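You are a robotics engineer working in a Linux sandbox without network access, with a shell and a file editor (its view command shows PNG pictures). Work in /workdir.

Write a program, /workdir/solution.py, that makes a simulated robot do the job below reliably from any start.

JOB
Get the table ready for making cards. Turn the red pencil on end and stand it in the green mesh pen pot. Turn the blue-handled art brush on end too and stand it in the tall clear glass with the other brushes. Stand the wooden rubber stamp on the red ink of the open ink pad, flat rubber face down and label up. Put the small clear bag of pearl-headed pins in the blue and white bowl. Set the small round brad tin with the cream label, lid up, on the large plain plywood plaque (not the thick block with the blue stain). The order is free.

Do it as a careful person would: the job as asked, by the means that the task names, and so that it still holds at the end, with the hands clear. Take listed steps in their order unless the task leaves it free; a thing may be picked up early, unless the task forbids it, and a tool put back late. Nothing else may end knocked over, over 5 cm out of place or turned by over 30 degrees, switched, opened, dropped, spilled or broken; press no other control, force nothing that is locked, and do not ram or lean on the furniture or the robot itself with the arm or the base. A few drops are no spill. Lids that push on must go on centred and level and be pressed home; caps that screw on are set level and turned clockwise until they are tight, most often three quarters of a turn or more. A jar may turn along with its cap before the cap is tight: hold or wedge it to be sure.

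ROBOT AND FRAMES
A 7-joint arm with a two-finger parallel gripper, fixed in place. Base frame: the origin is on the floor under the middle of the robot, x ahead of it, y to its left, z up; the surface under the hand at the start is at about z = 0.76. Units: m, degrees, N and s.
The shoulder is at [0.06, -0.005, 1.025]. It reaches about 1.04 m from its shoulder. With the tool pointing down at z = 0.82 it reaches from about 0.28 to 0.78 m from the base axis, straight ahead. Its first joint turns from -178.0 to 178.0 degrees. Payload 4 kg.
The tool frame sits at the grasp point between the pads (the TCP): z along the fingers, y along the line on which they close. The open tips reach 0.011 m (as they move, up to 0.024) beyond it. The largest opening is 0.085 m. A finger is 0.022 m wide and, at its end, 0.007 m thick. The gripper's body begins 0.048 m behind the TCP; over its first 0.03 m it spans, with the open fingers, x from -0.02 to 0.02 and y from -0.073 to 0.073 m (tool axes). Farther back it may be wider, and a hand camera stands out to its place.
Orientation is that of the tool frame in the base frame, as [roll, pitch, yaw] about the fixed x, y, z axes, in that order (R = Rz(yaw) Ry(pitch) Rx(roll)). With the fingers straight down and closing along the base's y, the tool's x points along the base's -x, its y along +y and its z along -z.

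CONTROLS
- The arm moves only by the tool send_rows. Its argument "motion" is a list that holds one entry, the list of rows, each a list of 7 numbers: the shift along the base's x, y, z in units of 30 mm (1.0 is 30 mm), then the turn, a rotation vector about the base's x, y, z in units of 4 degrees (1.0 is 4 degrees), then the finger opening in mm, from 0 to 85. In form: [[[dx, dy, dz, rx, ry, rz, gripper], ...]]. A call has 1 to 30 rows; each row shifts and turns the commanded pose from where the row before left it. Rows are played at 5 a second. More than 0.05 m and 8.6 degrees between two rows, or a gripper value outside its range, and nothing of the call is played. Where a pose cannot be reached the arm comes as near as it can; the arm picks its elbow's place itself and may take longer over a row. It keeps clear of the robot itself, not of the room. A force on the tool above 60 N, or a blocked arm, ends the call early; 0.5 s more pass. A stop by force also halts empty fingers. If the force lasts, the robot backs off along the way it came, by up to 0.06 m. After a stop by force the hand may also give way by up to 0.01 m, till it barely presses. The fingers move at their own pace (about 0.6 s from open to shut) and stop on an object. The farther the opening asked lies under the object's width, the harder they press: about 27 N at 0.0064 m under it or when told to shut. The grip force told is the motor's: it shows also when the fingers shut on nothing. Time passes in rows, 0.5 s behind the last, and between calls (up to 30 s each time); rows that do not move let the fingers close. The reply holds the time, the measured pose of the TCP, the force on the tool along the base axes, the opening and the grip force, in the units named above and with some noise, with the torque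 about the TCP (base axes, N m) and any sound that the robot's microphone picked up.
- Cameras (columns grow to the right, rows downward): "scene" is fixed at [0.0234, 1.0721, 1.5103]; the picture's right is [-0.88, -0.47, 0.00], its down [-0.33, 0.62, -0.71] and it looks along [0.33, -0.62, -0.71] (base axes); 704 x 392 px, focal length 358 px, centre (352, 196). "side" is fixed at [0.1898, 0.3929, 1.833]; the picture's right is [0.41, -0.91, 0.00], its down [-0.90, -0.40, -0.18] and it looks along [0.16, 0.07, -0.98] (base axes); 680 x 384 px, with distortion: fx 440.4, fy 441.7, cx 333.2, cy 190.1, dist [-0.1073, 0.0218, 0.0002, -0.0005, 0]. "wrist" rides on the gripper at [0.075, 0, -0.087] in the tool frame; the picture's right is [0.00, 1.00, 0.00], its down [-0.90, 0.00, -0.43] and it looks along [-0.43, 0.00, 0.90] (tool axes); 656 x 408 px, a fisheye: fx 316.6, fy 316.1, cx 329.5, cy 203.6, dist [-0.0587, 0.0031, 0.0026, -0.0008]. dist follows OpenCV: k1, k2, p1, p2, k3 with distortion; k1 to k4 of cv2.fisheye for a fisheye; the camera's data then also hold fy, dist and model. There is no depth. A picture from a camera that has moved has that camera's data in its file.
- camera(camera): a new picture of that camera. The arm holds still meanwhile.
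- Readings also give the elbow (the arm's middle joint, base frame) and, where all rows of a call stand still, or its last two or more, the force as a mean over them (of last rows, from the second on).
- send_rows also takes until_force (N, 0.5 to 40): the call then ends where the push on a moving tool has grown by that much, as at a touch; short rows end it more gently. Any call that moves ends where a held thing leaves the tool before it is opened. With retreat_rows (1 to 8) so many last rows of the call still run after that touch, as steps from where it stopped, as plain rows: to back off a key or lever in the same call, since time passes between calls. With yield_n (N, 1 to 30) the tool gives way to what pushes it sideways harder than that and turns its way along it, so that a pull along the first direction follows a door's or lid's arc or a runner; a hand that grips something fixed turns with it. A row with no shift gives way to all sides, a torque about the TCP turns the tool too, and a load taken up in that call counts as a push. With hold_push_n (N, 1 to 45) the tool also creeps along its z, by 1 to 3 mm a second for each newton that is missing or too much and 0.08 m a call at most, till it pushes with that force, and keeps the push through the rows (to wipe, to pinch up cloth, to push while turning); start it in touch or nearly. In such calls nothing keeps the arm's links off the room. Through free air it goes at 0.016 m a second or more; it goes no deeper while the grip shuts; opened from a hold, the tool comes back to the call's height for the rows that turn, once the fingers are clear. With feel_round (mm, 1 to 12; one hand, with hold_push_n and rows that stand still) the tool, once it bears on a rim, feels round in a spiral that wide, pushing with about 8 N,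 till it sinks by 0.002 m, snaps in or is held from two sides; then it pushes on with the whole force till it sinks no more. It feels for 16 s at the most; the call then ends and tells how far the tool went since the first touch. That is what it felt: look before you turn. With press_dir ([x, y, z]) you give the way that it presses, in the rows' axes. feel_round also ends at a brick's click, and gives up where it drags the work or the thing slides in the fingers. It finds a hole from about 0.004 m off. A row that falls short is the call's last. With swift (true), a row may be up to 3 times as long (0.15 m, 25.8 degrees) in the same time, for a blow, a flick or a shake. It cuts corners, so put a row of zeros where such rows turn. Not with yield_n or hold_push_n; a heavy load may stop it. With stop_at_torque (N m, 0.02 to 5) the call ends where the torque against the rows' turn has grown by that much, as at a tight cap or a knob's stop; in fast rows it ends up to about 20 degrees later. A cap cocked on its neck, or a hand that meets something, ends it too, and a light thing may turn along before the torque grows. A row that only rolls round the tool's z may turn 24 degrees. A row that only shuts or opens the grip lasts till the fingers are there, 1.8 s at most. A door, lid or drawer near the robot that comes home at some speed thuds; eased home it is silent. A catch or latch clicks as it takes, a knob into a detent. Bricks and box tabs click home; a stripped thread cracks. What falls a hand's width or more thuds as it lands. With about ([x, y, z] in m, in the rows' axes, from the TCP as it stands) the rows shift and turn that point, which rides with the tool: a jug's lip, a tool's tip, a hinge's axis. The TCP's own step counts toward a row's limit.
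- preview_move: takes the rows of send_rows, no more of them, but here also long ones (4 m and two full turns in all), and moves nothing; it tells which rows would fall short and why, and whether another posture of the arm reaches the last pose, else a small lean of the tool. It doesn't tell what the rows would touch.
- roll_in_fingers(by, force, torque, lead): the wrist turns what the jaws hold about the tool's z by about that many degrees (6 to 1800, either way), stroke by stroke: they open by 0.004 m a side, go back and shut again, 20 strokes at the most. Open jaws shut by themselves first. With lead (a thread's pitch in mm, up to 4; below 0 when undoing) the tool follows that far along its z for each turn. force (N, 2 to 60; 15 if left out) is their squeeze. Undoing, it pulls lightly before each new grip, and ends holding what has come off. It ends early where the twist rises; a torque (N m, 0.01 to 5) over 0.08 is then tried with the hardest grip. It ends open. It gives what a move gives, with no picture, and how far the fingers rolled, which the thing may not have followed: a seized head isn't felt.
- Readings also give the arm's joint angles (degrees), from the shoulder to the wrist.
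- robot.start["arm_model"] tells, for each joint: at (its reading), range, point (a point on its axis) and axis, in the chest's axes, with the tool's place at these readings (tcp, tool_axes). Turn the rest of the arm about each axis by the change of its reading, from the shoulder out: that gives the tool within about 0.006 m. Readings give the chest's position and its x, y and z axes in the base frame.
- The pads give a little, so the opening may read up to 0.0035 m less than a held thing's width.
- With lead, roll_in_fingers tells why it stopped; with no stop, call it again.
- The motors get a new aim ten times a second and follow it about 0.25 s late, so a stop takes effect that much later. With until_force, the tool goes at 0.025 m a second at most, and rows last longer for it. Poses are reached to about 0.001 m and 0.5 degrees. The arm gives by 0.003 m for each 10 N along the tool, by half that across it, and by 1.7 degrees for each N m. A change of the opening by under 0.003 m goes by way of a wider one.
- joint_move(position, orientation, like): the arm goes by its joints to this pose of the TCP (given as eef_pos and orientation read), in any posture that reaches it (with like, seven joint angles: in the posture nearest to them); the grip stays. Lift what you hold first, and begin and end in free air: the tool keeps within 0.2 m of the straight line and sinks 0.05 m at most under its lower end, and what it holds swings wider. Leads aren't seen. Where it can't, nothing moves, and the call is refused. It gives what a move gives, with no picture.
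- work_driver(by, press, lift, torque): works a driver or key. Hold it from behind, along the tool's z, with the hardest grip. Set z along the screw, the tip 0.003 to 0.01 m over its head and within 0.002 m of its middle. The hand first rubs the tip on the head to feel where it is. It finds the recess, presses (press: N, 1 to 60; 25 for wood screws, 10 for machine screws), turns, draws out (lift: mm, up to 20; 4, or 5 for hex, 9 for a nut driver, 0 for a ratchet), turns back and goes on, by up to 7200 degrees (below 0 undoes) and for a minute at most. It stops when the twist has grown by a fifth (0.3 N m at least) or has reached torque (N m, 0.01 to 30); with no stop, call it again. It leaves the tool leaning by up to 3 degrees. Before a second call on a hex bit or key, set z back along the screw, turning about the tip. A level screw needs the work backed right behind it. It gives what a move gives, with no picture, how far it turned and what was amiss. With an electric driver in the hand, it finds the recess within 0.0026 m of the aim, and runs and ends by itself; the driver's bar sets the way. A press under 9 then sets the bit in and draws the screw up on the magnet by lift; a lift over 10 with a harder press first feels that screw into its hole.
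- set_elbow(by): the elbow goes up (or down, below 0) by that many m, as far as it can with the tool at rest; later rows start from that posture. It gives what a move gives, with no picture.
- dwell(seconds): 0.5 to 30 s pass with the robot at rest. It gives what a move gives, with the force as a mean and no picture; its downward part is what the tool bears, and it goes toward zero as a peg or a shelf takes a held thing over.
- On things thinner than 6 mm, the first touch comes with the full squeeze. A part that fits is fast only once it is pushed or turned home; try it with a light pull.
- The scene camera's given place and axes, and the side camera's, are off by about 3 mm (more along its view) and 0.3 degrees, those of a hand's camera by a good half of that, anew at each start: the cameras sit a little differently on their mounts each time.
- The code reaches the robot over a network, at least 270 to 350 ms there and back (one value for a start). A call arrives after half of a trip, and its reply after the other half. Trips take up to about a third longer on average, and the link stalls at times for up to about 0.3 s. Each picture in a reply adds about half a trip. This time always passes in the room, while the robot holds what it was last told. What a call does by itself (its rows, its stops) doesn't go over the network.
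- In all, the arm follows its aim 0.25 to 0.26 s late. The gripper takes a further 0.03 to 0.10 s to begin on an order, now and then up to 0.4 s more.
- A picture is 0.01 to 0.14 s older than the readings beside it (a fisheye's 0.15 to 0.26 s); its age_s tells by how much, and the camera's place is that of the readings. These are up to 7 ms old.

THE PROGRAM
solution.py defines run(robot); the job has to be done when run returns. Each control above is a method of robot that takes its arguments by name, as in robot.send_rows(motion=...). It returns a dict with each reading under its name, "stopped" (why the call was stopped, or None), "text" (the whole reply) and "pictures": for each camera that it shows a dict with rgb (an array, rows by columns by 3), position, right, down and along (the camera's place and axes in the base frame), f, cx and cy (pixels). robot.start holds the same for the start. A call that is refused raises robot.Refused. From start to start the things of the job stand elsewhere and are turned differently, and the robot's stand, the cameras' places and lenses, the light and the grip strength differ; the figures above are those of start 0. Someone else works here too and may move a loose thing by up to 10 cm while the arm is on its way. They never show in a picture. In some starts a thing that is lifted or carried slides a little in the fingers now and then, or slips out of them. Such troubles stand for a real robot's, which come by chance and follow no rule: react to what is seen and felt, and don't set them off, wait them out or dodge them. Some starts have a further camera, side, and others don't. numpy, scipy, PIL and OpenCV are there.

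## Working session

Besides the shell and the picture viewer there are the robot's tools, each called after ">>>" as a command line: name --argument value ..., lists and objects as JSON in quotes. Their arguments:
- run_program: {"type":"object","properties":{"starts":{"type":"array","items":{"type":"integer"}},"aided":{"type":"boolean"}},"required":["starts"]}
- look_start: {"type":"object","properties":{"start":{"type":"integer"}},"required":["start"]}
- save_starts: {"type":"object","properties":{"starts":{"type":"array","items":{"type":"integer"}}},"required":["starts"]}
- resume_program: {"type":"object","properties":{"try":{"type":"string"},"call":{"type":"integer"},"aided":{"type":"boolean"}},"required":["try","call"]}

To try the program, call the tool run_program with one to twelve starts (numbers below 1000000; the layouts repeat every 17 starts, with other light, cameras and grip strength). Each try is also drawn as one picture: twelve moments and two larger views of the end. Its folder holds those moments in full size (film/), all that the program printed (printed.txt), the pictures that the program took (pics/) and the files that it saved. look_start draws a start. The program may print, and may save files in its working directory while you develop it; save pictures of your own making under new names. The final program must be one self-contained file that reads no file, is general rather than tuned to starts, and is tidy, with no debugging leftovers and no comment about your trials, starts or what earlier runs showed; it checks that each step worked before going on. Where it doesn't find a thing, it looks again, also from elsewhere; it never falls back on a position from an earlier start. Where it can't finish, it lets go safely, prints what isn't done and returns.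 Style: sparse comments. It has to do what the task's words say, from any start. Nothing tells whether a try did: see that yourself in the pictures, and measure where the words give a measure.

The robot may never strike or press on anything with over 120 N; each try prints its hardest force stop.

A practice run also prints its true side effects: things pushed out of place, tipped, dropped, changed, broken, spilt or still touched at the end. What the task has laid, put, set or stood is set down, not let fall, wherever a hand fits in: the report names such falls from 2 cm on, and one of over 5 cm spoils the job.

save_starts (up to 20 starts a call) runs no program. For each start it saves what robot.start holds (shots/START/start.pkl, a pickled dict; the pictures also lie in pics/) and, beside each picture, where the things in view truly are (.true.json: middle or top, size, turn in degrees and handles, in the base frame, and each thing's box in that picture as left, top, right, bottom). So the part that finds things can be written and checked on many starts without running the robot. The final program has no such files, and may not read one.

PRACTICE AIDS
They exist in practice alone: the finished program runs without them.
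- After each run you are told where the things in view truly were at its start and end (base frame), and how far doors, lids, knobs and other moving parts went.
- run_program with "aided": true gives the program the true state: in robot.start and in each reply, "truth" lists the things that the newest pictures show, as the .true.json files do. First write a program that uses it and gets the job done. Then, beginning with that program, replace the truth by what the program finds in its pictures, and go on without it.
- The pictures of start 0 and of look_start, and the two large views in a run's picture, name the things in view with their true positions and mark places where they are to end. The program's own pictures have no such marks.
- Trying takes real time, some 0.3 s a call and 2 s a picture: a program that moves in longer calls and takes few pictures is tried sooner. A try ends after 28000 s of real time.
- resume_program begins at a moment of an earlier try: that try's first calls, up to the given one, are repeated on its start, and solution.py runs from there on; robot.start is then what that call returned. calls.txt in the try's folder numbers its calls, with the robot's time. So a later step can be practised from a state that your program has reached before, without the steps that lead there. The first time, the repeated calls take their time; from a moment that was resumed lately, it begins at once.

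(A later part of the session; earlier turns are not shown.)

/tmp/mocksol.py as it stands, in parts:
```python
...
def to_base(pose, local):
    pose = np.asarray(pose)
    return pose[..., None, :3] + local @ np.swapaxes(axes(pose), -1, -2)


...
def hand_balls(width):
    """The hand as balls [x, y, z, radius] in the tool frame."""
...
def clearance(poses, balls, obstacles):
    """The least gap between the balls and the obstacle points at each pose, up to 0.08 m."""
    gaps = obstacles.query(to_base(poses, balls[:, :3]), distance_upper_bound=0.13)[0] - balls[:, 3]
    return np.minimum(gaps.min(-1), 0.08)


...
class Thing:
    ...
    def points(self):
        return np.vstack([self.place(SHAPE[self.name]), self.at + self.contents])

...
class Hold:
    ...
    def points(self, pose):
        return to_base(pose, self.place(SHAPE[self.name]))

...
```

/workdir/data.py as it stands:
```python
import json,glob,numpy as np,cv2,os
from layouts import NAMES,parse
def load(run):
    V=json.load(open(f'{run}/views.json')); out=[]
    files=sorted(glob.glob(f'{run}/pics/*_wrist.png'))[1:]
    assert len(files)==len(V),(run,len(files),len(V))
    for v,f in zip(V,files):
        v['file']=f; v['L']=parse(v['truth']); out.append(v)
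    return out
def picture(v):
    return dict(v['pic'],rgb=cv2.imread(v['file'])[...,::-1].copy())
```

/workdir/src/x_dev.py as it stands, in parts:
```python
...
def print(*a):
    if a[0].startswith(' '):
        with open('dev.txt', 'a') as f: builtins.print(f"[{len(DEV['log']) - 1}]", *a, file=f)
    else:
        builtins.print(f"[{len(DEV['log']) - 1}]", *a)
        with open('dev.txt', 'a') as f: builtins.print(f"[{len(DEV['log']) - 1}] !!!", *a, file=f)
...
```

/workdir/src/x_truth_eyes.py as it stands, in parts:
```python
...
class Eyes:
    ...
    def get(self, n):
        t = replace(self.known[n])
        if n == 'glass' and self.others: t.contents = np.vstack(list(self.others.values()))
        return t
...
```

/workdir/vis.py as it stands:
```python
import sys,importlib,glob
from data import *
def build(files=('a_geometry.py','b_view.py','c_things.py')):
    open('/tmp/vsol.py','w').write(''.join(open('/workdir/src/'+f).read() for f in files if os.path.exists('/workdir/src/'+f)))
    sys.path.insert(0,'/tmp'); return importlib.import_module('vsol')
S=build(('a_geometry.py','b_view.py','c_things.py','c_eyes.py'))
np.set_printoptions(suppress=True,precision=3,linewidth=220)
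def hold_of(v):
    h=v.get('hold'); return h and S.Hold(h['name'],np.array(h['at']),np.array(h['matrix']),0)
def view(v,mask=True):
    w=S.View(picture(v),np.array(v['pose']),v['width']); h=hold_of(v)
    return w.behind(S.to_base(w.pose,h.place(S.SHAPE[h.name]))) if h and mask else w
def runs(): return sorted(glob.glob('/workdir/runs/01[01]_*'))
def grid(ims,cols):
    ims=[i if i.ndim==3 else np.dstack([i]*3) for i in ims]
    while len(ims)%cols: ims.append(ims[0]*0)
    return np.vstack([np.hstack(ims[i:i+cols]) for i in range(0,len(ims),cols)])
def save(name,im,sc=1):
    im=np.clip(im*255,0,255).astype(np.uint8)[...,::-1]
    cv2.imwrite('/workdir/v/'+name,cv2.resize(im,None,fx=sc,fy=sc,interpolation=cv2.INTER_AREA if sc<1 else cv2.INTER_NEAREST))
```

View /workdir/runs/012_start219/film.png

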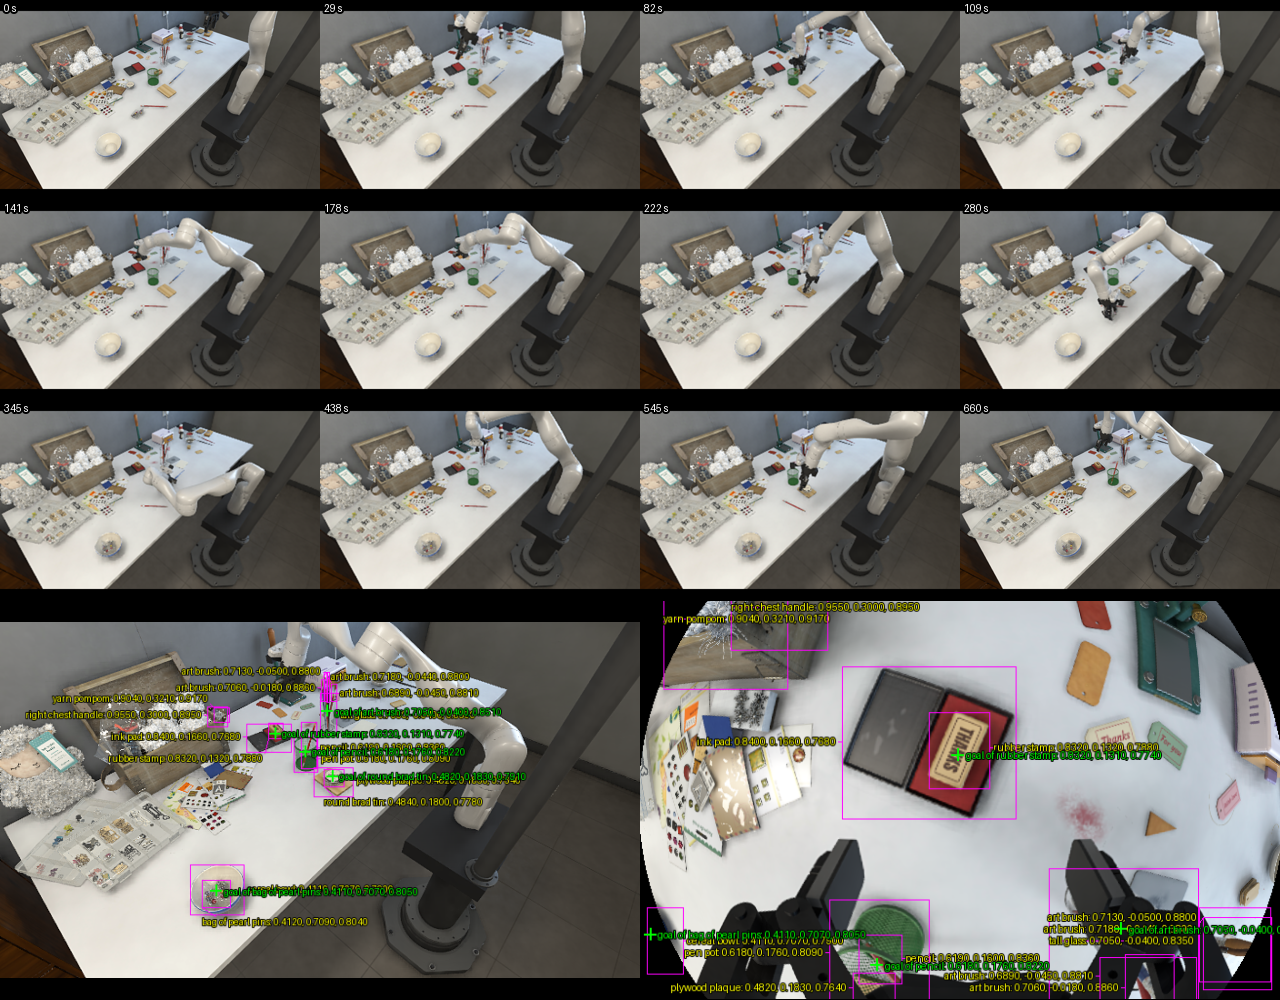

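```bash
cd /workdir && export OMP_NUM_THREADS=1 OPENBLAS_NUM_THREADS=1 && cat > ev.py <<'EOF'
# truth changes over the logged views
import sys,json,numpy as np
np.set_printoptions(suppress=True,precision=3,linewidth=200)
for r in sys.argv[1:]:
    V=json.load(open(f'runs/{r}/views.json')); last={}; print(r)
    for i,v in enumerate(V):
        up=sorted([(*t['centre'],t['tilt'],t['yaw']) for t in v['truth'] if t['name']=='art brush' and t['tilt']>40 and t['centre'][2]<.9 and t['centre'][2]>.87])
        cur={t['name']:np.r_[t.get('centre',t.get('top')),t.get('tilt',0),t['yaw']] for t in v['truth'] if not(t['name']=='art brush' and t['tilt']>40) and not (t['name']=='ink pad' and 'top' not in t)}
        if len(up)>=3: cur['standing']=np.array(up)
        for n,c in cur.items():
            held=v['hold'] and v['hold']['name'] in n
            if n in last and not held:
                j,o=last[n]
                if o.shape!=c.shape or np.abs(o-c)[...,:3].max()>.003 or np.abs(o-c)[...,3].max()>3: print(f'  {j}->{i} t={v["time"]} {v["tag"]} {n}',o.tolist() if n!='standing' else '',c.tolist())
            if held: last.pop(n,None)
            else: last[n]=(i,c)
EOF
python3 ev.py 012_start219 012_start204 012_start207; python3 - <<'EOF'
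import json,numpy as np
np.set_printoptions(suppress=True,precision=3,linewidth=200)
V=json.load(open('/workdir/runs/012_start219/views.json'))
for i,v in enumerate(V[:23]): print(i,v['time'],v['tag'],np.array(v['pose']),[(t['centre'],t['tilt']) for t in v['truth'] if t['name']=='art brush' and t['tilt']>40])
EOF
```

```text
012_start219
  6->8 t=78.0 look/take/shift brad [0.7, 0.299, 0.768, 115.0, 75.0] [0.714, 0.299, 0.768, 112.0, -69.0]
  9->10 t=108.7 look/look_from/inspect rubber stamp [0.657, 0.079, 0.774, 0.0, -95.0] [0.659, 0.075, 0.774, 0.0, -125.0]
  8->10 t=108.7 look/look_from/inspect brad [0.714, 0.299, 0.768, 112.0, -69.0] [0.7, 0.299, 0.768, 115.0, 75.0]
  10->11 t=115.4 look/take/bring tall glass [0.704, -0.04, 0.835, 0.0, 85.0] [0.709, -0.042, 0.837, 4.0, 84.0]
  10->11 t=115.4 look/take/bring standing  [[0.697, -0.055, 0.887, 94.0, -172.0], [0.72, -0.054, 0.881, 81.0, -39.0], [0.73, -0.049, 0.884, 107.0, -35.0]]
  11->12 t=122.0 look/take/bring tall glass [0.709, -0.042, 0.837, 4.0, 84.0] [0.705, -0.04, 0.835, 0.0, 84.0]
  11->12 t=122.0 look/take/bring standing  [[0.689, -0.045, 0.881, 89.0, 152.0], [0.713, -0.05, 0.88, 82.0, -45.0], [0.719, -0.044, 0.88, 108.0, -42.0]]
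  10->15 t=146.0 look/look_from/inspect brad [0.7, 0.299, 0.768, 115.0, 75.0] [0.714, 0.299, 0.768, 112.0, -69.0]
0 9.4 look/look_from/survey [ 0.328  0.595  1.108 90.1   27.8    0.   ] []
1 12.9 look/look_from/survey [ 0.382  0.315  1.111 89.9   27.9    0.   ] []
2 16.4 look/look_from/survey [ 0.398  0.033  1.106 89.9   27.9    0.   ] [([0.689, -0.025, 0.886], 87), ([0.688, -0.052, 0.884], 95), ([0.7, -0.02, 0.886], 84)]
3 20.3 look/look_from/survey [ 0.412 -0.224  1.108 69.8   27.9    0.2  ] [([0.688, -0.052, 0.884], 95), ([0.689, -0.025, 0.886], 87), ([0.7, -0.02, 0.886], 84)]
4 24.6 look/look_from/survey [ 0.596 -0.01   1.105 20.1   28.3   -0.1  ] [([0.689, -0.025, 0.886], 87), ([0.688, -0.052, 0.884], 95), ([0.7, -0.02, 0.886], 84)]
5 29.0 look/look_from/survey [ 0.541  0.345  1.11  40.    27.9    0.   ] []
6 63.0 look/look_from/inspect [ 0.602  0.074  0.911  7.7   21.     0.1  ] [([0.689, -0.025, 0.886], 87), ([0.7, -0.02, 0.886], 84), ([0.688, -0.052, 0.884], 95)]
7 70.8 look/take/shift [ 0.658  0.068  0.88  84.6    7.9   -0.2  ] [([0.7, -0.02, 0.886], 84), ([0.689, -0.025, 0.886], 87), ([0.688, -0.052, 0.884], 95)]
8 78.0 look/take/shift [ 0.659  0.08   0.816 84.5    7.9    0.1  ] [([0.7, -0.02, 0.886], 84), ([0.689, -0.025, 0.886], 87), ([0.688, -0.052, 0.884], 95)]
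9 82.1 look/take/shift [ 0.658  0.078  0.793 84.6    8.3   -0.2  ] [([0.7, -0.02, 0.886], 84), ([0.689, -0.025, 0.886], 87), ([0.688, -0.052, 0.884], 95)]
10 108.7 look/look_from/inspect [ 0.599  0.068  0.91   7.6   21.1   -0.2  ] [([0.689, -0.025, 0.886], 87), ([0.7, -0.02, 0.886], 84), ([0.688, -0.052, 0.884], 95)]
11 115.4 look/take/bring [ 0.644  0.04   0.869 54.7   45.8    0.2  ] [([0.697, -0.055, 0.887], 94), ([0.72, -0.054, 0.881], 81), ([0.73, -0.049, 0.884], 107)]
12 122.0 look/take/bring [ 0.651  0.061  0.81  55.2   46.1    0.   ] [([0.689, -0.045, 0.881], 89), ([0.719, -0.044, 0.88], 108), ([0.713, -0.05, 0.88], 82)]
13 126.3 look/take/bring [ 0.656  0.069  0.791 54.7   46.1    0.1  ] [([0.689, -0.045, 0.881], 89), ([0.719, -0.044, 0.88], 108), ([0.713, -0.05, 0.88], 82)]
14 140.8 look/aligned/set_down [  0.815   0.135   0.878 -13.     46.3     0.   ] [([0.719, -0.044, 0.88], 108), ([0.713, -0.05, 0.88], 82)]
15 146.0 look/look_from/inspect [ 0.777  0.122  0.913  9.7   20.4    0.   ] [([0.719, -0.044, 0.88], 108), ([0.713, -0.05, 0.88], 82), ([0.689, -0.045, 0.881], 89)]
16 150.6 look/aligned/set_down [  0.814   0.133   0.879 -13.4    46.6     0.2  ] [([0.719, -0.044, 0.88], 108), ([0.713, -0.05, 0.88], 82)]
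17 155.7 look/look_from/inspect [ 0.776  0.12   0.912  9.5   20.4    0.1  ] [([0.719, -0.044, 0.88], 108), ([0.713, -0.05, 0.88], 82), ([0.689, -0.045, 0.881], 89)]
18 160.4 look/aligned/set_down [  0.815   0.134   0.881 -13.2    46.1     0.2  ] [([0.719, -0.044, 0.88], 108), ([0.713, -0.05, 0.88], 82)]
19 165.9 look/aligned/set_down [  0.825   0.131   0.827 -12.9    46.4    -0.3  ] [([0.719, -0.044, 0.88], 108)]
20 172.8 look/set_down/deliver [  0.826   0.133   0.805 -13.2    46.1     0.1  ] []
21 181.7 look/look_from/inspect [ 0.777  0.119  0.911  9.7   20.6    0.   ] [([0.719, -0.044, 0.88], 108), ([0.713, -0.05, 0.88], 82), ([0.689, -0.045, 0.881], 89)]
22 186.2 look/look_from/inspect [ 0.658  0.294  0.911 26.3   20.7    0.1  ] []Traceback (most recent call last):
  File "/workdir/ev.py", line 8, in <module>
    cur={t['name']:np.r_[t.get('centre',t.get('top')),t.get('tilt',0),t['yaw']] for t in v['truth'] if not(t['name']=='art brush' and t['tilt']>40) and not (t['name']=='ink pad' and 'top' not in t)}
                                                                      ~^^^^^^^
KeyError: 'yaw'
```

```bash
cd /workdir && export OMP_NUM_THREADS=1 OPENBLAS_NUM_THREADS=1 && sed -i "s/t\['yaw'\]\] for t in v\['truth'\] if not/t.get('yaw',0)] for t in v['truth'] if t['name'] in NAMES and not/; s/^import sys,json,numpy as np/import sys,json,numpy as np\nfrom layouts import NAMES/" ev.py && python3 ev.py 012_start219 012_start204 012_start207 | cut -c1-260; cat > t13.py <<'EOF'
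from vis import *
V=json.load(open('runs/012_start219/views.json'))
a,b=np.array(V[10]['pose']),np.array(V[11]['pose'])
G=S.Thing('glass',np.array([.704,-.04,.76]),contents=S.CROWN); P=S.Thing('pot',np.array([.618,.176,.76]))
for w in (.085,.058):
    B=S.hand_balls(w); T=S.cKDTree(G.points())
    print(w,S.clearance(np.linspace(a,b,8),B,T))
    d,i=T.query(S.to_base(b,B[:,:3])); k=np.argmin(d-B[:,3]); print(B[k],T.data[i[k]])
print(V[11]['width'])
EOF
python3 t13.py; grep -n "" runs/012_start219/calls.txt | sed -n 38,52p | cut -c1-260; grep -v '^[a-z]' runs/012_start204/dev.txt | cut -c1-160 | sed -n 11,60p
```

```text
012_start219
  9->10 t=108.7 look/look_from/inspect rubber stamp [0.657, 0.079, 0.774, 0.0, -95.0] [0.659, 0.075, 0.774, 0.0, -125.0]
  10->11 t=115.4 look/take/bring tall glass [0.704, -0.04, 0.835, 0.0, 85.0] [0.709, -0.042, 0.837, 4.0, 84.0]
  10->11 t=115.4 look/take/bring standing  [[0.697, -0.055, 0.887, 94.0, -172.0], [0.72, -0.054, 0.881, 81.0, -39.0], [0.73, -0.049, 0.884, 107.0, -35.0]]
  11->12 t=122.0 look/take/bring tall glass [0.709, -0.042, 0.837, 4.0, 84.0] [0.705, -0.04, 0.835, 0.0, 84.0]
  11->12 t=122.0 look/take/bring standing  [[0.689, -0.045, 0.881, 89.0, 152.0], [0.713, -0.05, 0.88, 82.0, -45.0], [0.719, -0.044, 0.88, 108.0, -42.0]]
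  31->32 t=247.7 look/take/bring bag of pearl pins [0.481, 0.465, 0.783, 0.0, 103.0] [0.401, 0.418, 0.783, 0.0, 105.0]
  56->57 t=440.6 look/stand/deliver standing  [[0.689, -0.045, 0.881, 89.0, 152.0], [0.709, -0.021, 0.886, 92.0, 58.0], [0.713, -0.05, 0.88, 82.0, -45.0], [0.718, -0.044, 0.88, 109.0, -36.0]]
  57->58 t=451.5 look/look_from/inspect standing  [[0.689, -0.045, 0.881, 89.0, 152.0], [0.706, -0.018, 0.886, 94.0, 81.0], [0.713, -0.05, 0.88, 82.0, -45.0], [0.718, -0.044, 0.88, 109.0, -36.0]]
  62->63 t=504.8 look/look_from/inspect pencil [0.448, 0.346, 0.764, 0.0, -140.0] [0.453, 0.344, 0.764, 0.0, -170.0]
012_start204
  9->10 t=92.0 look/look_from/inspect rubber stamp [0.513, 0.315, 0.774, 0.0, -85.0] [0.638, 0.375, 0.774, 0.0, -31.0]
  51->52 t=373.1 look/look_from/inspect art brush [0.364, 0.278, 0.765, 0.0, 53.0] [0.366, 0.282, 0.765, 0.0, 113.0]
  59->60 t=426.8 look/stand/deliver standing  [[0.604, 0.221, 0.886, 83.0, -176.0], [0.605, 0.212, 0.886, 86.0, -159.0], [0.624, 0.23, 0.884, 76.0, 12.0], [0.628, 0.201, 0.884, 94.0, -120.0]]
  60->61 t=439.9 look/look_from/inspect standing  [[0.605, 0.219, 0.886, 83.0, -172.0], [0.606, 0.211, 0.886, 86.0, -150.0], [0.628, 0.201, 0.884, 94.0, -120.0], [0.637, 0.227, 0.881, 69.0, 3.0]]
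012_start207
  42->43 t=301.7 look/look_from/inspect art brush [0.504, 0.012, 0.765, 0.0, -79.0] [0.513, -0.007, 0.765, 36.0, -74.0]
  54->55 t=370.4 look/stand/deliver standing  [[0.791, -0.095, 0.884, 95.0, 97.0], [0.8, -0.122, 0.886, 92.0, -78.0], [0.819, -0.091, 0.886, 87.0, 54.0], [0.825, -0.1, 0.886, 84.0, 23.0]]
  55->56 t=383.8 look/look_from/inspect standing  [[0.791, -0.095, 0.884, 95.0, 97.0], [0.793, -0.126, 0.886, 95.0, -119.0], [0.819, -0.091, 0.886, 87.0, 54.0], [0.825, -0.1, 0.886, 84.0, 23.0]]
  62->63 t=428.3 look/look_from/inspect pencil [0.297, -0.148, 0.764, 0.0, 99.0] [0.337, -0.16, 0.764, 68.0, 110.0]
0.085 [ 0.068  0.056  0.043  0.031  0.018  0.006 -0.005 -0.005]
[-0.007  0.065 -0.063  0.008] [ 0.669 -0.038  0.91 ]
0.058 [ 0.072  0.061  0.05   0.039  0.028  0.018  0.007 -0.004]
[ 0.007  0.057 -0.051  0.008] [ 0.676 -0.019  0.91 ]
0.0853
38:38 100.2 s send_rows
39:39 101.8 s send_rows
40:40 104.4 s send_rows
41:41 105.4 s preview_move
42:42 108.7 s send_rows
43:43 109.0 s camera
44:44 111.6 s preview_move
45:45 115.4 s send_rows
46:46 115.7 s camera
47:47 119.0 s send_rows
48:48 122.0 s send_rows
49:49 122.3 s camera
50:50 126.3 s send_rows
51:51 126.7 s camera
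52:52 130.4 s send_rows
[6]      refresh stamp ([0.514, 0.318, 0.76, 95.42], 1.0, 1.0, 1.75, 1.3)
[6]    grip stamp [  0.514   0.322   0.793 275.42   22.      0.   ] 0.7 57.5
[7]      refresh stamp ([0.514, 0.315, 0.76, 95.566], 1.0, 1.0, 1.77, 2.9)
[8]      refresh stamp ([0.514, 0.315, 0.76, 95.566], 1.0, 1.0, 1.73, 0.7)
[9]      refresh stamp ([0.514, 0.315, 0.76, 95.566], 1.0, 1.0, 1.75, 0.8)
[9]      width stamp 0.0321 [-0.2 -0.7  0.3] tilt 21.9
[9] !!! stamp: a move was stopped (stopped in row 15: the held thing left the tool; the commanded pose is now the measured one)
[10]      watch stamp [0.7   0.405 0.76 ] [0.639 0.378 0.76 ]
[10]      refresh pad ([0.746, 0.426, 0.76, 190.014], 1.0, 1.0, 1.27, 3.0)
[10]      refresh stamp ([0.639, 0.378, 0.76, 148.193], 1.0, 1.0, 1.34, 0.0)
[10]      offsets stamp [0.1476 0.0611]
[12]      refresh pad ([0.746, 0.426, 0.76, 190.062], 1.0, 1.0, 1.16, 0.4)
[12]      refresh stamp ([0.638, 0.378, 0.76, 148.193], 1.0, 0.75, 1.38, 0.5)
[12]      offsets stamp [0.1482 0.0609]
[13]      refresh stamp ([0.64, 0.379, 0.76, 148.686], 1.0, 1.0, 1.72, 2.1)
[13]    grip stamp [  0.636   0.381   0.793 328.686  22.      0.   ] 0.68 105.3
[14]      refresh stamp ([0.639, 0.376, 0.76, 148.686], 1.0, 1.0, 1.77, 2.6)
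[15]      refresh stamp ([0.639, 0.377, 0.76, 148.686], 1.0, 1.0, 1.69, 0.8)
[16]      refresh stamp ([0.638, 0.376, 0.76, 148.85], 1.0, 1.0, 1.66, 0.7)
[16]      width stamp 0.0316 [ 0.1 -0.2 -0.7] tilt 22.3
[16]    way [ 0.743  0.425  0.808  9.911 22.3    0.3  ] 0.51 [ 50.  71.  67.  34. -58.  72.  -9.]
[17]      refresh pad ([0.747, 0.425, 0.76, 190.109], 0.9, 0.3, 1.7, 1.1)
[18]      refresh pad ([0.746, 0.426, 0.76, 189.731], 0.9, 0.31, 1.44, 0.9)
[18]      feel: stopped in row 7: the force on the tool changed by as much as was asked; the commanded pose now lies on the row's line, as far along as the tool
[18]      landed stamp 0.00020419488155398735
[19]      refresh pad ([0.746, 0.427, 0.76, 189.92], 0.9, 0.43, 1.41, 1.1)
[20]      refresh pad ([0.746, 0.426, 0.76, 190.109], 1.0, 1.0, 1.22, 0.8)
[20]      refresh stamp ([0.748, 0.427, 0.774, -169.988], 1.0, 1.0, 1.76, 3.3)
[20]      offsets stamp [0.034 0.017]
[21]      refresh tin ([0.607, 0.575, 0.76, 0.0], 1.0, 1.0, 1.05, 1.8)
[21]    grip tin [ 0.606  0.574  0.784 46.43  22.     0.   ] 0.3 157.1
[22]      refresh tin ([0.607, 0.574, 0.76, 0.0], 1.0, 1.0, 1.09, 1.0)
[23]      refresh tin ([0.606, 0.574, 0.76, 0.0], 1.0, 1.0, 0.89, 0.7)
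[24]      refresh tin None
[24] !!! tin: the tin is not seen where it was
[25]      refresh tin ([0.607, 0.575, 0.76, 0.0], 1.0, 1.0, 1.02, 1.6)
[25]    grip tin [ 0.606  0.574  0.784 46.415 22.     0.   ] 0.3 178.7
[26]      refresh tin ([0.606, 0.575, 0.76, 0.0], 1.0, 1.0, 1.11, 0.7)
[27]      refresh tin ([0.606, 0.573, 0.76, 0.0], 1.0, 1.0, 0.87, 1.3)
[28]      refresh tin None
[28] !!! tin: the tin is not seen where it was
[29]      refresh tin ([0.607, 0.575, 0.76, 0.0], 1.0, 1.0, 1.03, 1.9)
[29]    grip tin [ 0.606  0.574  0.784 46.399 22.     0.   ] 0.3 199.0
[30]      refresh tin ([0.607, 0.574, 0.76, 0.0], 1.0, 1.0, 1.11, 1.1)
[31]      refresh tin ([0.606, 0.573, 0.76, 0.0], 1.0, 1.0, 0.86, 1.0)
[32]      refresh tin ([0.606, 0.573, 0.76, 0.0], 0.33, 1.0, 0.68, 0.4)
[32]      width tin 0.072 [-0.7 -0.5  0.5] tilt 21.9
[32]    way [ 0.225  0.773  0.794 62.997 21.9    0.1  ] 0.12 [ 97.  66.  55.  44. -50.  64.   2.]
[33]      refresh plaque ([0.228, 0.769, 0.76, 170.94], 0.56, 0.29, 0.84, 4.7)
[34]      refresh plaque ([0.228, 0.769, 0.76, 170.701], 0.83, 0.37, 0.84, 0.4)
```

```bash
cd /workdir && wc -l src/* && cat src/a_geometry* src/b_view*
```

```text
  348 src/a_geometry.py
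  123 src/b_view.py
  316 src/c_eyes.py
   92 src/c_things.py
   88 src/d_pilot.py
  142 src/e_plan.py
  422 src/f_job.py
   25 src/x_dev.py
    8 src/x_probe.py
   44 src/x_truth_eyes.py
 1608 total
"""Gets the table ready for making cards: stamp, tin, bag, brush and pencil go to their places.

A pose of the tool is [x, y, z, head, tilt, side]: head is the bearing of the hand camera, tilt
leans the fingers toward that bearing, side leans them across it (metres and degrees).
"""
from collections import Counter
from contextlib import suppress
from copy import copy
from dataclasses import dataclass, field, replace
from functools import lru_cache
from itertools import cycle, islice, product

import cv2
import numpy as np
from scipy.spatial import cKDTree
from scipy.spatial.transform import Rotation

TABLE = 0.76
UP = np.array([0.0, 0.0, 1.0])
SHOULDER = np.array([0.06, 0.0, 1.025])
CAMERA = np.array([0.075, 0.0, -0.087])
OPEN = 0.085


class Trouble(Exception):
    """A step did not work; the thing is looked for again and the step is tried anew."""


class FellShort(Trouble):
    """The arm's joints did not allow a move."""


class NoWay(Trouble):
    """No free way was found for a move."""


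# ---------------------------------------------------------------- geometry

def wrap(angle, period=360.0):
    return (angle + period / 2) % period - period / 2


def bearing(v):
    v = np.asarray(v)
    return np.degrees(np.arctan2(v[..., 1], v[..., 0]))


def outward(p):
    return bearing(np.asarray(p)[..., :2] - SHOULDER[:2])


def level(angle):
    a = np.radians(angle)
    return np.stack([np.cos(a), np.sin(a), np.zeros_like(a)], -1)


def unit(v):
    return v / np.linalg.norm(v, axis=-1, keepdims=True)


def spin(angle):
    return Rotation.from_euler("z", angle, degrees=True).as_matrix()


def axes(pose):
    pose = np.asarray(pose, float)
    euler = np.stack([pose[..., 5] + 180, -pose[..., 4], pose[..., 3]], -1).reshape(-1, 3)
    return Rotation.from_euler("xyz", euler, degrees=True).as_matrix().reshape(pose.shape[:-1] + (3, 3))


def pose_of(position, matrix):
    roll, pitch, yaw = Rotation.from_matrix(matrix).as_euler("xyz", degrees=True).T
    return np.concatenate([position, np.stack([yaw, -pitch, wrap(roll - 180)], -1)], -1)


def pose_with(local, place, head, tilt, side=0.0):
    """The pose that brings the point `local` of the tool frame to `place`."""
    pose = np.array([0, 0, 0, head, tilt, side], float)
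    pose[:3] = place - axes(pose) @ local
    return pose


def shifted(pose, by):
    return np.asarray(pose) + np.r_[by, 0, 0, 0]


def to_base(pose, local):
    pose = np.asarray(pose)
    return pose[..., None, :3] + local @ np.swapaxes(axes(pose), -1, -2)


def to_tool(pose, points):
    return (points - pose[:3]) @ axes(pose)


def ring(radius, z, count=None):
    count = count or max(8, int(radius * 1300))
    return radius * level(np.arange(count) * 360 / count) + z * UP


def line(a, b, step=0.005):
    return np.linspace(a, b, int(np.linalg.norm(np.subtract(b, a)) / step) + 2)


def sheet(length, width, z, step=0.005):
    x, y = np.meshgrid(line(-length / 2, length / 2, step), line(-width / 2, width / 2, step))
    return np.column_stack([x.ravel(), y.ravel(), np.full(x.size, z)])


def sampled(waypoints, step=0.04, turn=7.5):
    """Poses along straight legs between the waypoints, without the first one."""
    out = []
    for a, b in zip(waypoints[:-1], waypoints[1:]):
        n = int(np.ceil(max(np.linalg.norm(b[:3] - a[:3]) / step, np.linalg.norm(b[3:] - a[3:]) / turn, 1e-6)))
        out += list(np.linspace(a, b, n + 1)[1:])
    return np.array(out)


# ---------------------------------------------------------------- the arm and the hand

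class Arm:
    """Kinematics of the arm, for many postures at once."""

    def __init__(self, start):
        model = start["arm_model"]
        chest, chest_axes = np.array(start["chest position"]), np.array(start["chest axes"])
        self.home = np.radians(model["at"])
        self.low, self.high = np.radians(model["range"]).T
        self.points = chest + np.array(model["point"]) @ chest_axes
        self.axes = unit(np.array(model["axis"]) @ chest_axes)
        self.tcp = chest + np.array(model["tcp"]) @ chest_axes
        self.tool = Rotation.from_euler("xyz", start["orientation"], degrees=True).as_matrix()

    def forward(self, q):
        turn, shift = np.tile(np.eye(3), (len(q), 1, 1)), np.zeros((len(q), 3))
        points, directions = [], []
        for i, (point, axis) in enumerate(zip(self.points, self.axes)):
            points.append(turn @ point + shift)
            directions.append(turn @ axis)
            turn = turn @ Rotation.from_rotvec(np.outer(q[:, i] - self.home[i], axis)).as_matrix()
            shift = points[-1] - turn @ point
        return turn @ self.tcp + shift, turn @ self.tool, np.stack(points, 1), np.stack(directions, 1)

    def guess(self, poses, flip):
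        """An elbow-up posture; `flip` chooses between the two ways that the wrist can bend."""
        upper, fore, hand = 0.421, 0.314, 0.31
        goal = axes(poses)
        wrist = poses[:, :3] - hand * goal[:, :, 2] - SHOULDER
        span = np.clip(np.linalg.norm(wrist, axis=1), 0.25, upper + fore - 0.005)
        q = np.zeros((len(poses), 7))
        q[:, 0] = np.arctan2(wrist[:, 1], wrist[:, 0])
        q[:, 3] = np.arccos((span ** 2 - upper ** 2 - fore ** 2) / (2 * upper * fore))
        q[:, 1] = (np.arctan2(np.hypot(wrist[:, 0], wrist[:, 1]), wrist[:, 2])
                   - np.arctan2(fore * np.sin(q[:, 3]), upper + fore * np.cos(q[:, 3])))
        _, straight, _, directions = self.forward(q)
        roll, bend = directions[:, 4], directions[:, 5]
        basis = np.stack([np.cross(bend, roll), bend, roll], -1)
        rest = np.swapaxes(basis, 1, 2) @ goal @ np.swapaxes(straight, 1, 2) @ basis
        sign = -1 if flip else 1
        q[:, 4] = np.arctan2(sign * rest[:, 1, 2], sign * rest[:, 0, 2])
        q[:, 5] = sign * np.arccos(np.clip(rest[:, 2, 2], -1, 1))
        q[:, 6] = np.arctan2(sign * rest[:, 2, 1], -sign * rest[:, 2, 0])
        return q

    def solve(self, poses, q, rounds=25):
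        """Returns postures near q and their room to the joint limits (degrees; below 0 if unreached)."""
        goal = axes(poses)
        ease = np.radians([25, 25, 25, 20, 25, 20, 25])
        q = np.clip(q, self.low, self.high)
        for i in range(rounds + 1):
            position, matrix, points, directions = self.forward(q)
            error = np.hstack([poses[:, :3] - position,
                               0.3 * Rotation.from_matrix(goal @ np.swapaxes(matrix, 1, 2)).as_rotvec()])
            if i == rounds:
                break
            jac = np.concatenate([np.cross(directions, position[:, None] - points), 0.3 * directions], 2)
            pull = np.maximum(self.low + ease - q, 0) - np.maximum(q - self.high + ease, 0)
            pull[:, 2] -= 0.1 * q[:, 2]
            pull *= 0.4 * (i < rounds - 3)
            left = error - np.einsum("nij,ni->nj", jac, pull)
            step = pull + (jac @ np.linalg.solve(np.swapaxes(jac, 1, 2) @ jac + 3e-4 * np.eye(6), left[..., None]))[..., 0]
            q = np.clip(q + np.clip(step, -0.3, 0.3), self.low, self.high)
        room = np.degrees(np.minimum(q - self.low, self.high - q))
        room[:, 3] = np.minimum(room[:, 3], np.degrees(q[:, 3]) - 14)
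        return q, np.where(np.linalg.norm(error, axis=1) < 0.003, room.min(1), -1.0)

    def follow(self, stages, flip):
        """For each chain of poses: the postures at its two ends, and the least room along it."""
        first, room = self.solve(stages[0], self.guess(stages[0], flip))
        last = first
        for poses in stages[1:]:
            last, more = self.solve(poses, last, 12)
            room = np.minimum(room, more)
        return first, last, np.minimum(room, 25 - 0.02 * np.degrees(np.abs(first[:, 4])))

    def postures(self, stages):
        """As follow, with the wrist bent the way that leaves more room."""
        one, other = self.follow(stages, False), self.follow(stages, True)
        better = other[2] > one[2]
        return [np.where(better, b.T, a.T).T for a, b in zip(one, other)]

    def room_along(self, q, routes):
        """The least room to the joint limits along each route, starting from the posture q."""
        paths = [sampled(route, 0.01, 2.0) for route in routes]
        stages = np.stack([path[np.linspace(0, len(path) - 1, 36).astype(int)] for path in paths], 1)
        q, least = np.tile(q, (len(routes), 1)), np.inf
        for poses in stages[1:]:
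            q, room = self.solve(poses, q, 7)
            least = np.minimum(least, room)
        return least

    def forearm(self, q):
        points = self.forward(q)[2]
        return points[:, None, 5] + np.linspace(0, 1, 8)[:, None] * (points[:, None, 3] - points[:, None, 5])


def tip_reach(width):
    """How far the finger tips stand beyond the TCP."""
    return np.sqrt(0.0575 ** 2 - (0.037 - (OPEN - width) / 2) ** 2) - 0.033


@lru_cache(maxsize=64)
def hand_balls(width):
    """The hand as balls [x, y, z, radius] in the tool frame."""
    tip, half, shut = tip_reach(width), width / 2, 1 - width / OPEN
    knuckle = np.array([0.062 - 0.007 * shut, -0.087 + 0.024 * shut])
    joint = np.array([half + 0.0255, tip - 0.051])
    pivot = np.array([half + 0.0075, tip - 0.0445])
    pad = np.array([half + 0.0037, tip - 0.0037])
    parts = [(pad, pad - [0, 0.032], (-0.0073, 0, 0.0073), 0.0039),
             (pad + [0.006, -0.018], joint, (-0.007, 0, 0.007), 0.007),
             (joint, knuckle, (-0.007, 0.007), 0.008),
             (knuckle, (0.03, -0.083), (-0.007, 0.007), 0.009),
             (pivot, (0.013, -0.077), (-0.013, 0, 0.013), 0.007)]
    balls = [[x, s * y, z, r] for a, b, xs, r in parts for y, z in line(a, b, 1.5 * r) for x in xs for s in (-1, 1)]
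    balls += [[x, y, -0.085, 0.022] for x in (-0.012, 0.012) for y in (-0.022, 0, 0.022)]
    balls += [[0, 0, -0.115, 0.043]] + [[0, 0, z, 0.048] for z in np.arange(-0.15, -0.32, -0.032)]
    balls += [[0.083, 0, -0.104, 0.03], [0.05, 0, -0.12, 0.02]]
    balls += [[0.06, y, -0.155, 0.022] for y in (-0.03, 0, 0.03)]
    return np.array(balls)


def clearance(poses, balls, obstacles):
    """The least gap between the balls and the obstacle points at each pose, up to 0.08 m."""
    gaps = obstacles.query(to_base(poses, balls[:, :3]), distance_upper_bound=0.13)[0] - balls[:, 3]
    return np.minimum(gaps.min(-1), 0.08)


def lowest(poses, balls):
    return (to_base(poses, balls[:, :3])[..., 2] - balls[:, 3]).min(-1)


class Room:
    """Finds ways for the hand, with what it holds, between the things on the table."""

    def __init__(self, balls, obstacles, far):
        self.balls, self.obstacles, self.far = balls, obstacles, far

    def crowding(self, waypoints, least, floor):
        """How closely a way passes by things, or None if it comes nearer than `least` or under `floor`."""
        poses = sampled(waypoints, 0.025, 8.0)
        if lowest(poses, self.balls).min() < floor:
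            return None
        gaps = clearance(poses, self.balls, self.obstacles)
        return np.maximum(0.06 - gaps, 0).sum() if gaps.min() >= least else None

    def gate(self, pose, height, inward):
        """The pose raised to a height and drawn toward the robot, if the way there is free."""
        gate = shifted(pose, max(0, height - pose[2]) * UP - inward * level(outward(pose)))
        gap = clearance(pose[None], self.balls, self.obstacles)[0]
        least = min(0.025, gap - 0.002) if inward else min(0.005, gap - 0.004)
        return None if self.crowding([pose, gate], least, 0) is None else gate

    def routes(self, start, goal):
        """Free ways of straight legs, the shortest first; some turn the hand on the spot, near the robot."""
        ends = np.array([start, goal])
        turn = goal[3] - start[3]
        rounds = [0, -np.copysign(360, turn)][:1 + (abs(turn) > 20)]
        least = min(0.03, clearance(ends, self.balls, self.obstacles).min()) - 0.004
        floor = min(TABLE + 0.035, lowest(ends, self.balls).min()) - 0.004
        crowding = self.crowding(ends, least, floor)
        found = [] if crowding is None else [(len(sampled(ends)) + 40 * crowding, list(ends))]
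        across = level(bearing(goal - start) + 90)
        radius = np.linalg.norm(ends[:, :2] - SHOULDER[:2], axis=1).mean()
        for lift, inward in product((0, 0.04, 0.08, 0.13, 0.19, 0.26), (0, 0.1)):
            height = max(start[2], goal[2]) + lift
            leave, arrive = self.gate(start, height, inward), self.gate(goal, height, inward)
            if leave is None or arrive is None:
                continue
            for more in rounds:
                extra = np.array([0, 0, 0, more, 0, 0])
                middle = (leave + arrive + extra) / 2
                vias = [[np.r_[(SHOULDER + (radius - inward) * level(outward(middle)) + bow * across)[:2], middle[2:]]]
                        for bow in (0, -0.1, 0.1)]
                if abs(turn + more) > 60 and not inward:
                    spots = [(SHOULDER + 0.42 * level(outward(end)))[:2] for end in ends]
                    vias += [[np.r_[spot, leave[2:]], np.r_[spot, arrive[2:]] + extra] for spot in spots]
                for via in vias:
                    route = [start, leave, *via, arrive + extra, goal + extra]
                    crowding = self.crowding(route[1:-1], 0.025, TABLE + 0.03)
                    if crowding is not None:
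                        found.append((len(sampled(route)) + 40 * crowding, route))
        return [route for _, route in sorted(found, key=lambda item: item[0])]

    def gates(self, arm, pose, q):
        """Poses high over the given one from which the arm reaches it in a straight line, with their postures."""
        poses = [self.gate(pose, height, inward) for height in (1.0, 1.08, 1.16, 1.24) for inward in (0, 0.1, 0.2)]
        poses = np.unique([p for p in poses if p is not None] + [pose], axis=0)
        postures, fits = np.tile(q, (len(poses), 1)), True
        for part in (0.25, 0.5, 0.75, 1.0):
            postures, room = arm.solve(pose + part * (poses - pose), postures, 10)
            fits = fits & (room > 2)
        fits |= (poses == pose).all(1)
        return list(zip(poses[fits], postures[fits]))

    def legs(self, arm, corners):
        """Cuts a way through the postures into nearly straight joint moves; None unless it is high and free."""
        legs = []
        for a, b in zip(corners[:-1], corners[1:]):
            postures = np.linspace(a, b, 31)
            poses = pose_of(*arm.forward(postures)[:2])
            x, _, z = to_base(poses, self.balls[:, :3]).T
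            if (lowest(poses, self.balls).min() < TABLE + 0.14 or x[z < 1.25].max(initial=0) > self.far + 0.08
                    or poses[:, 0].min() < 0.1 or poses[:, 2].max() > 1.45
                    or clearance(poses, self.balls, self.obstacles).min() < 0.06):
                return None
            for count in (1, 2, 3, 5, 6):
                parts = [poses[i:i + 30 // count + 1, :3] for i in range(0, 30, 30 // count)]
                if all(cKDTree(line(p[0], p[-1])).query(p)[0].max() < 0.16
                       and p[:, 2].min() > min(p[0, 2], p[-1, 2]) - 0.035 for p in parts):
                    break
            legs += list(zip(poses, postures))[30 // count::30 // count]
        return legs

    def swings(self, arm, start, q, goal, then):
        """Free ways that change the arm's posture high over the table: where to leave, and the joint moves."""
        chains = [arm.follow([np.array([p]) for p in (goal, *then)], flip) for flip in (False, True)]
        enough = np.clip(max(room[0] for _, _, room in chains), 0, 10)
        arrivals = [gate for first, _, room in chains if room[0] >= enough for gate in self.gates(arm, goal, first[0])]
        pairs = sorted(product(self.gates(arm, start, q), arrivals),
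                       key=lambda pair: np.abs(pair[0][1] - pair[1][1]).max()
                       + 3 * np.linalg.norm(pair[0][0] - start) + 3 * np.linalg.norm(pair[1][0] - goal))
        for straighten, ((leave, first), (_, last)) in product((False, True), pairs):
            folded = np.radians([np.clip(outward(leave), 0, 40), -15, 0, 125])
            between = [np.r_[folded, p[4], np.copysign(0.2, p[5]), p[6]] for p in (first, last)] if straighten else []
            legs = self.legs(arm, [first, *between, last])
            if legs:
                yield leave, legs


# ---------------------------------------------------------------- pictures

def ramp(value, start, end):
    return np.clip((value - start) / (end - start), 0, 1).astype(np.float32)


def blur(image, sigma):
    return cv2.GaussianBlur(image.astype(np.float32), (0, 0), sigma)


def closed(image, size):
    return cv2.morphologyEx(image, cv2.MORPH_CLOSE, cv2.getStructuringElement(cv2.MORPH_ELLIPSE, (size, size)))


class View:
    """A picture of the hand camera: its geometry, and maps from 0 to 1 of what each pixel looks like."""

    def __init__(self, picture, pose, width):
        self.pose = pose
        self.position = np.array(picture["position"], float)
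        self.matrix = np.array([picture["right"], picture["down"], picture["along"]], np.float32)
        self.focal = np.array([picture["f"], picture["fy"]], np.float32)
        self.centre = np.array([picture["cx"], picture["cy"]], np.float32)
        self.bend = np.array([*picture["dist"][::-1], 1], np.float32)
        rgb = blur(np.asarray(picture["rgb"]), 0.6) + 4
        hand = hand_balls(round(min(width, OPEN), 3))
        hand = hand[(hand[:, 2] > -0.1) & (hand[:, 0] < 0.03)]
        self.lens = np.hypot(*(np.indices(rgb.shape[:2]).T - self.centre[::-1]).T) < 0.99 * self.focal[0]
        self.free, centres = self.lens.astype(np.float32), to_base(pose, hand[:, :3])
        for pixel, radius in zip(self.project(centres).astype(int), self.pixels_across(hand[:, 3] + 0.0025, centres)):
            cv2.circle(self.free, pixel.tolist(), int(radius), 0, -1)
        self.maps = self.classify(rgb / self.white(rgb))

    def project(self, points):
        local = (points - self.position).astype(np.float32) @ self.matrix.T
        across = np.hypot(local[..., 0], local[..., 1]) + 1e-9
        angle = np.minimum(np.arctan2(across, local[..., 2]), 1.4)
        bent = angle * np.polyval(self.bend, angle ** 2)
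        return local[..., :2] * (bent / across)[..., None] * self.focal + self.centre

    def pixels_across(self, size, places):
        return (self.focal[0] * size / np.linalg.norm(places - self.position, axis=-1)).astype(int) + 1

    def behind(self, points):
        """The same view, without the pixels that a thing with these points hides."""
        view, outline = copy(self), cv2.convexHull(self.project(points).astype(np.int32))
        view.free = cv2.fillConvexPoly(self.free.copy(), outline, 0)
        cv2.polylines(view.free, [outline], True, 0, int(self.pixels_across(0.013, points.mean(0))))
        return view

    def between_fingers(self, kind):
        """The same view for a held rod: the hand is not left out, and the rod's colour is spread sideways."""
        view = copy(self)
        view.free, view.maps = self.lens.astype(np.float32), {kind: cv2.dilate(self.maps[kind], np.ones((1, 11)))}
        return view

    def white(self, rgb):
        """The colour that the bare table has, or would have, at each pixel."""
        small, free = rgb[2::4, 2::4], self.free[2::4, 2::4] > 0
        light = small.mean(2)
        tint = small / light[..., None]
        table = free & (light > 0.7 * np.percentile(light[free], 85))
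        usual = np.median(small[table], axis=0)
        white = usual
        for slack in (0.09, 0.05):
            near = table & (np.abs(tint - white / white.mean(-1, keepdims=True)).max(2) < slack)
            white = (blur(small * near[..., None], 14) + 0.02 * usual) / (blur(near, 14)[..., None] + 0.02)
        return cv2.resize(white.astype(np.float32), rgb.shape[1::-1])

    @staticmethod
    def classify(colour):
        r, g, b = np.moveaxis(np.log(colour), 2, 0)
        light = colour.mean(2)
        warm, cool = r - g, b - g
        wood = ramp(-cool, 0.1, 0.22) * ramp(warm, 0.02, 0.09) * ramp(warm + cool, 0.12, 0) * ramp(light, 0.22, 0.36)
        line = 1 - light / closed(light, 9)
        spot = 1 - light / closed(light, 25)
        tinge = b - r
        blue, blue_line = ramp(tinge, 0.15, 0.55), ramp(tinge + closed(-tinge, 9), 0.02, 0.15)
        cream, glare = ramp(-tinge, 0.03, 0.12) * ramp(light, 0.5, 0.7), ramp(light, 1.05, 1.2)
        return {"light": ramp(light, 0, 1.2),
                "red": ramp(warm + np.minimum(cool, 0), 0.08, 0.45),
                "green": ramp(g - np.maximum(r, b), 0.08, 0.35),
                "blue": blue,
                "blue line": blue_line,
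                "rim": np.maximum(blue, blue_line * ramp(tinge, -0.03, 0.03)),
                "wood": wood,
                "cream": cream,
                "label": np.maximum(cream, glare),
                "print": np.maximum(ramp(line, 0.03, 0.4), 0.15 * glare),
                "dark": ramp(light, 0.62, 0.35),
                "line": ramp(line, 0.03, 0.4),
                "spot": ramp(spot, 0.1, 0.5),
                "plain": ramp(np.abs(warm) + np.abs(cool), 0.16, 0.08) * ramp(light, 0.5, 0.65) * ramp(line, 0.12, 0.05)}

    def worth(self, places):
        """How finely the picture shows each place; 0 for places well outside it."""
        way = places - self.position
        distance = np.linalg.norm(way, axis=1)
        inside = (np.abs(self.project(places) - self.centre) < self.centre + 0.08 * self.focal / distance[:, None]).all(1)
        return inside * np.abs(way[:, 2]) / distance ** 4


def read(views, kind, points, frames):
    """The mean of a map over a thing's points, and the share of them in sight, for each frame (origin, axes)."""
    means, shares = [], []
    for origins, matrices in zip(*(np.array_split(part, 1 + len(part) // 8000) for part in frames)):
        world = origins[:, None] + points @ np.swapaxes(matrices, 1, 2)
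        total, weight, seen = np.zeros(len(world)), np.full(len(world), 1e-9), np.zeros(world.shape[:2], bool)
        for view in views:
            worth = view.worth(world.mean(1))
            near = worth > 0
            if near.any():
                pixels = view.project(world[near])
                free = cv2.remap(view.free, pixels, None, cv2.INTER_LINEAR) > 0.99
                total[near] += worth[near] * (free * cv2.remap(view.maps[kind], pixels, None, cv2.INTER_LINEAR)).sum(1)
                weight[near] += worth[near] * free.sum(1)
                seen[near] |= free
        means.append(total / weight)
        shares.append(seen.mean(1))
    return np.concatenate(means), np.concatenate(shares)
```

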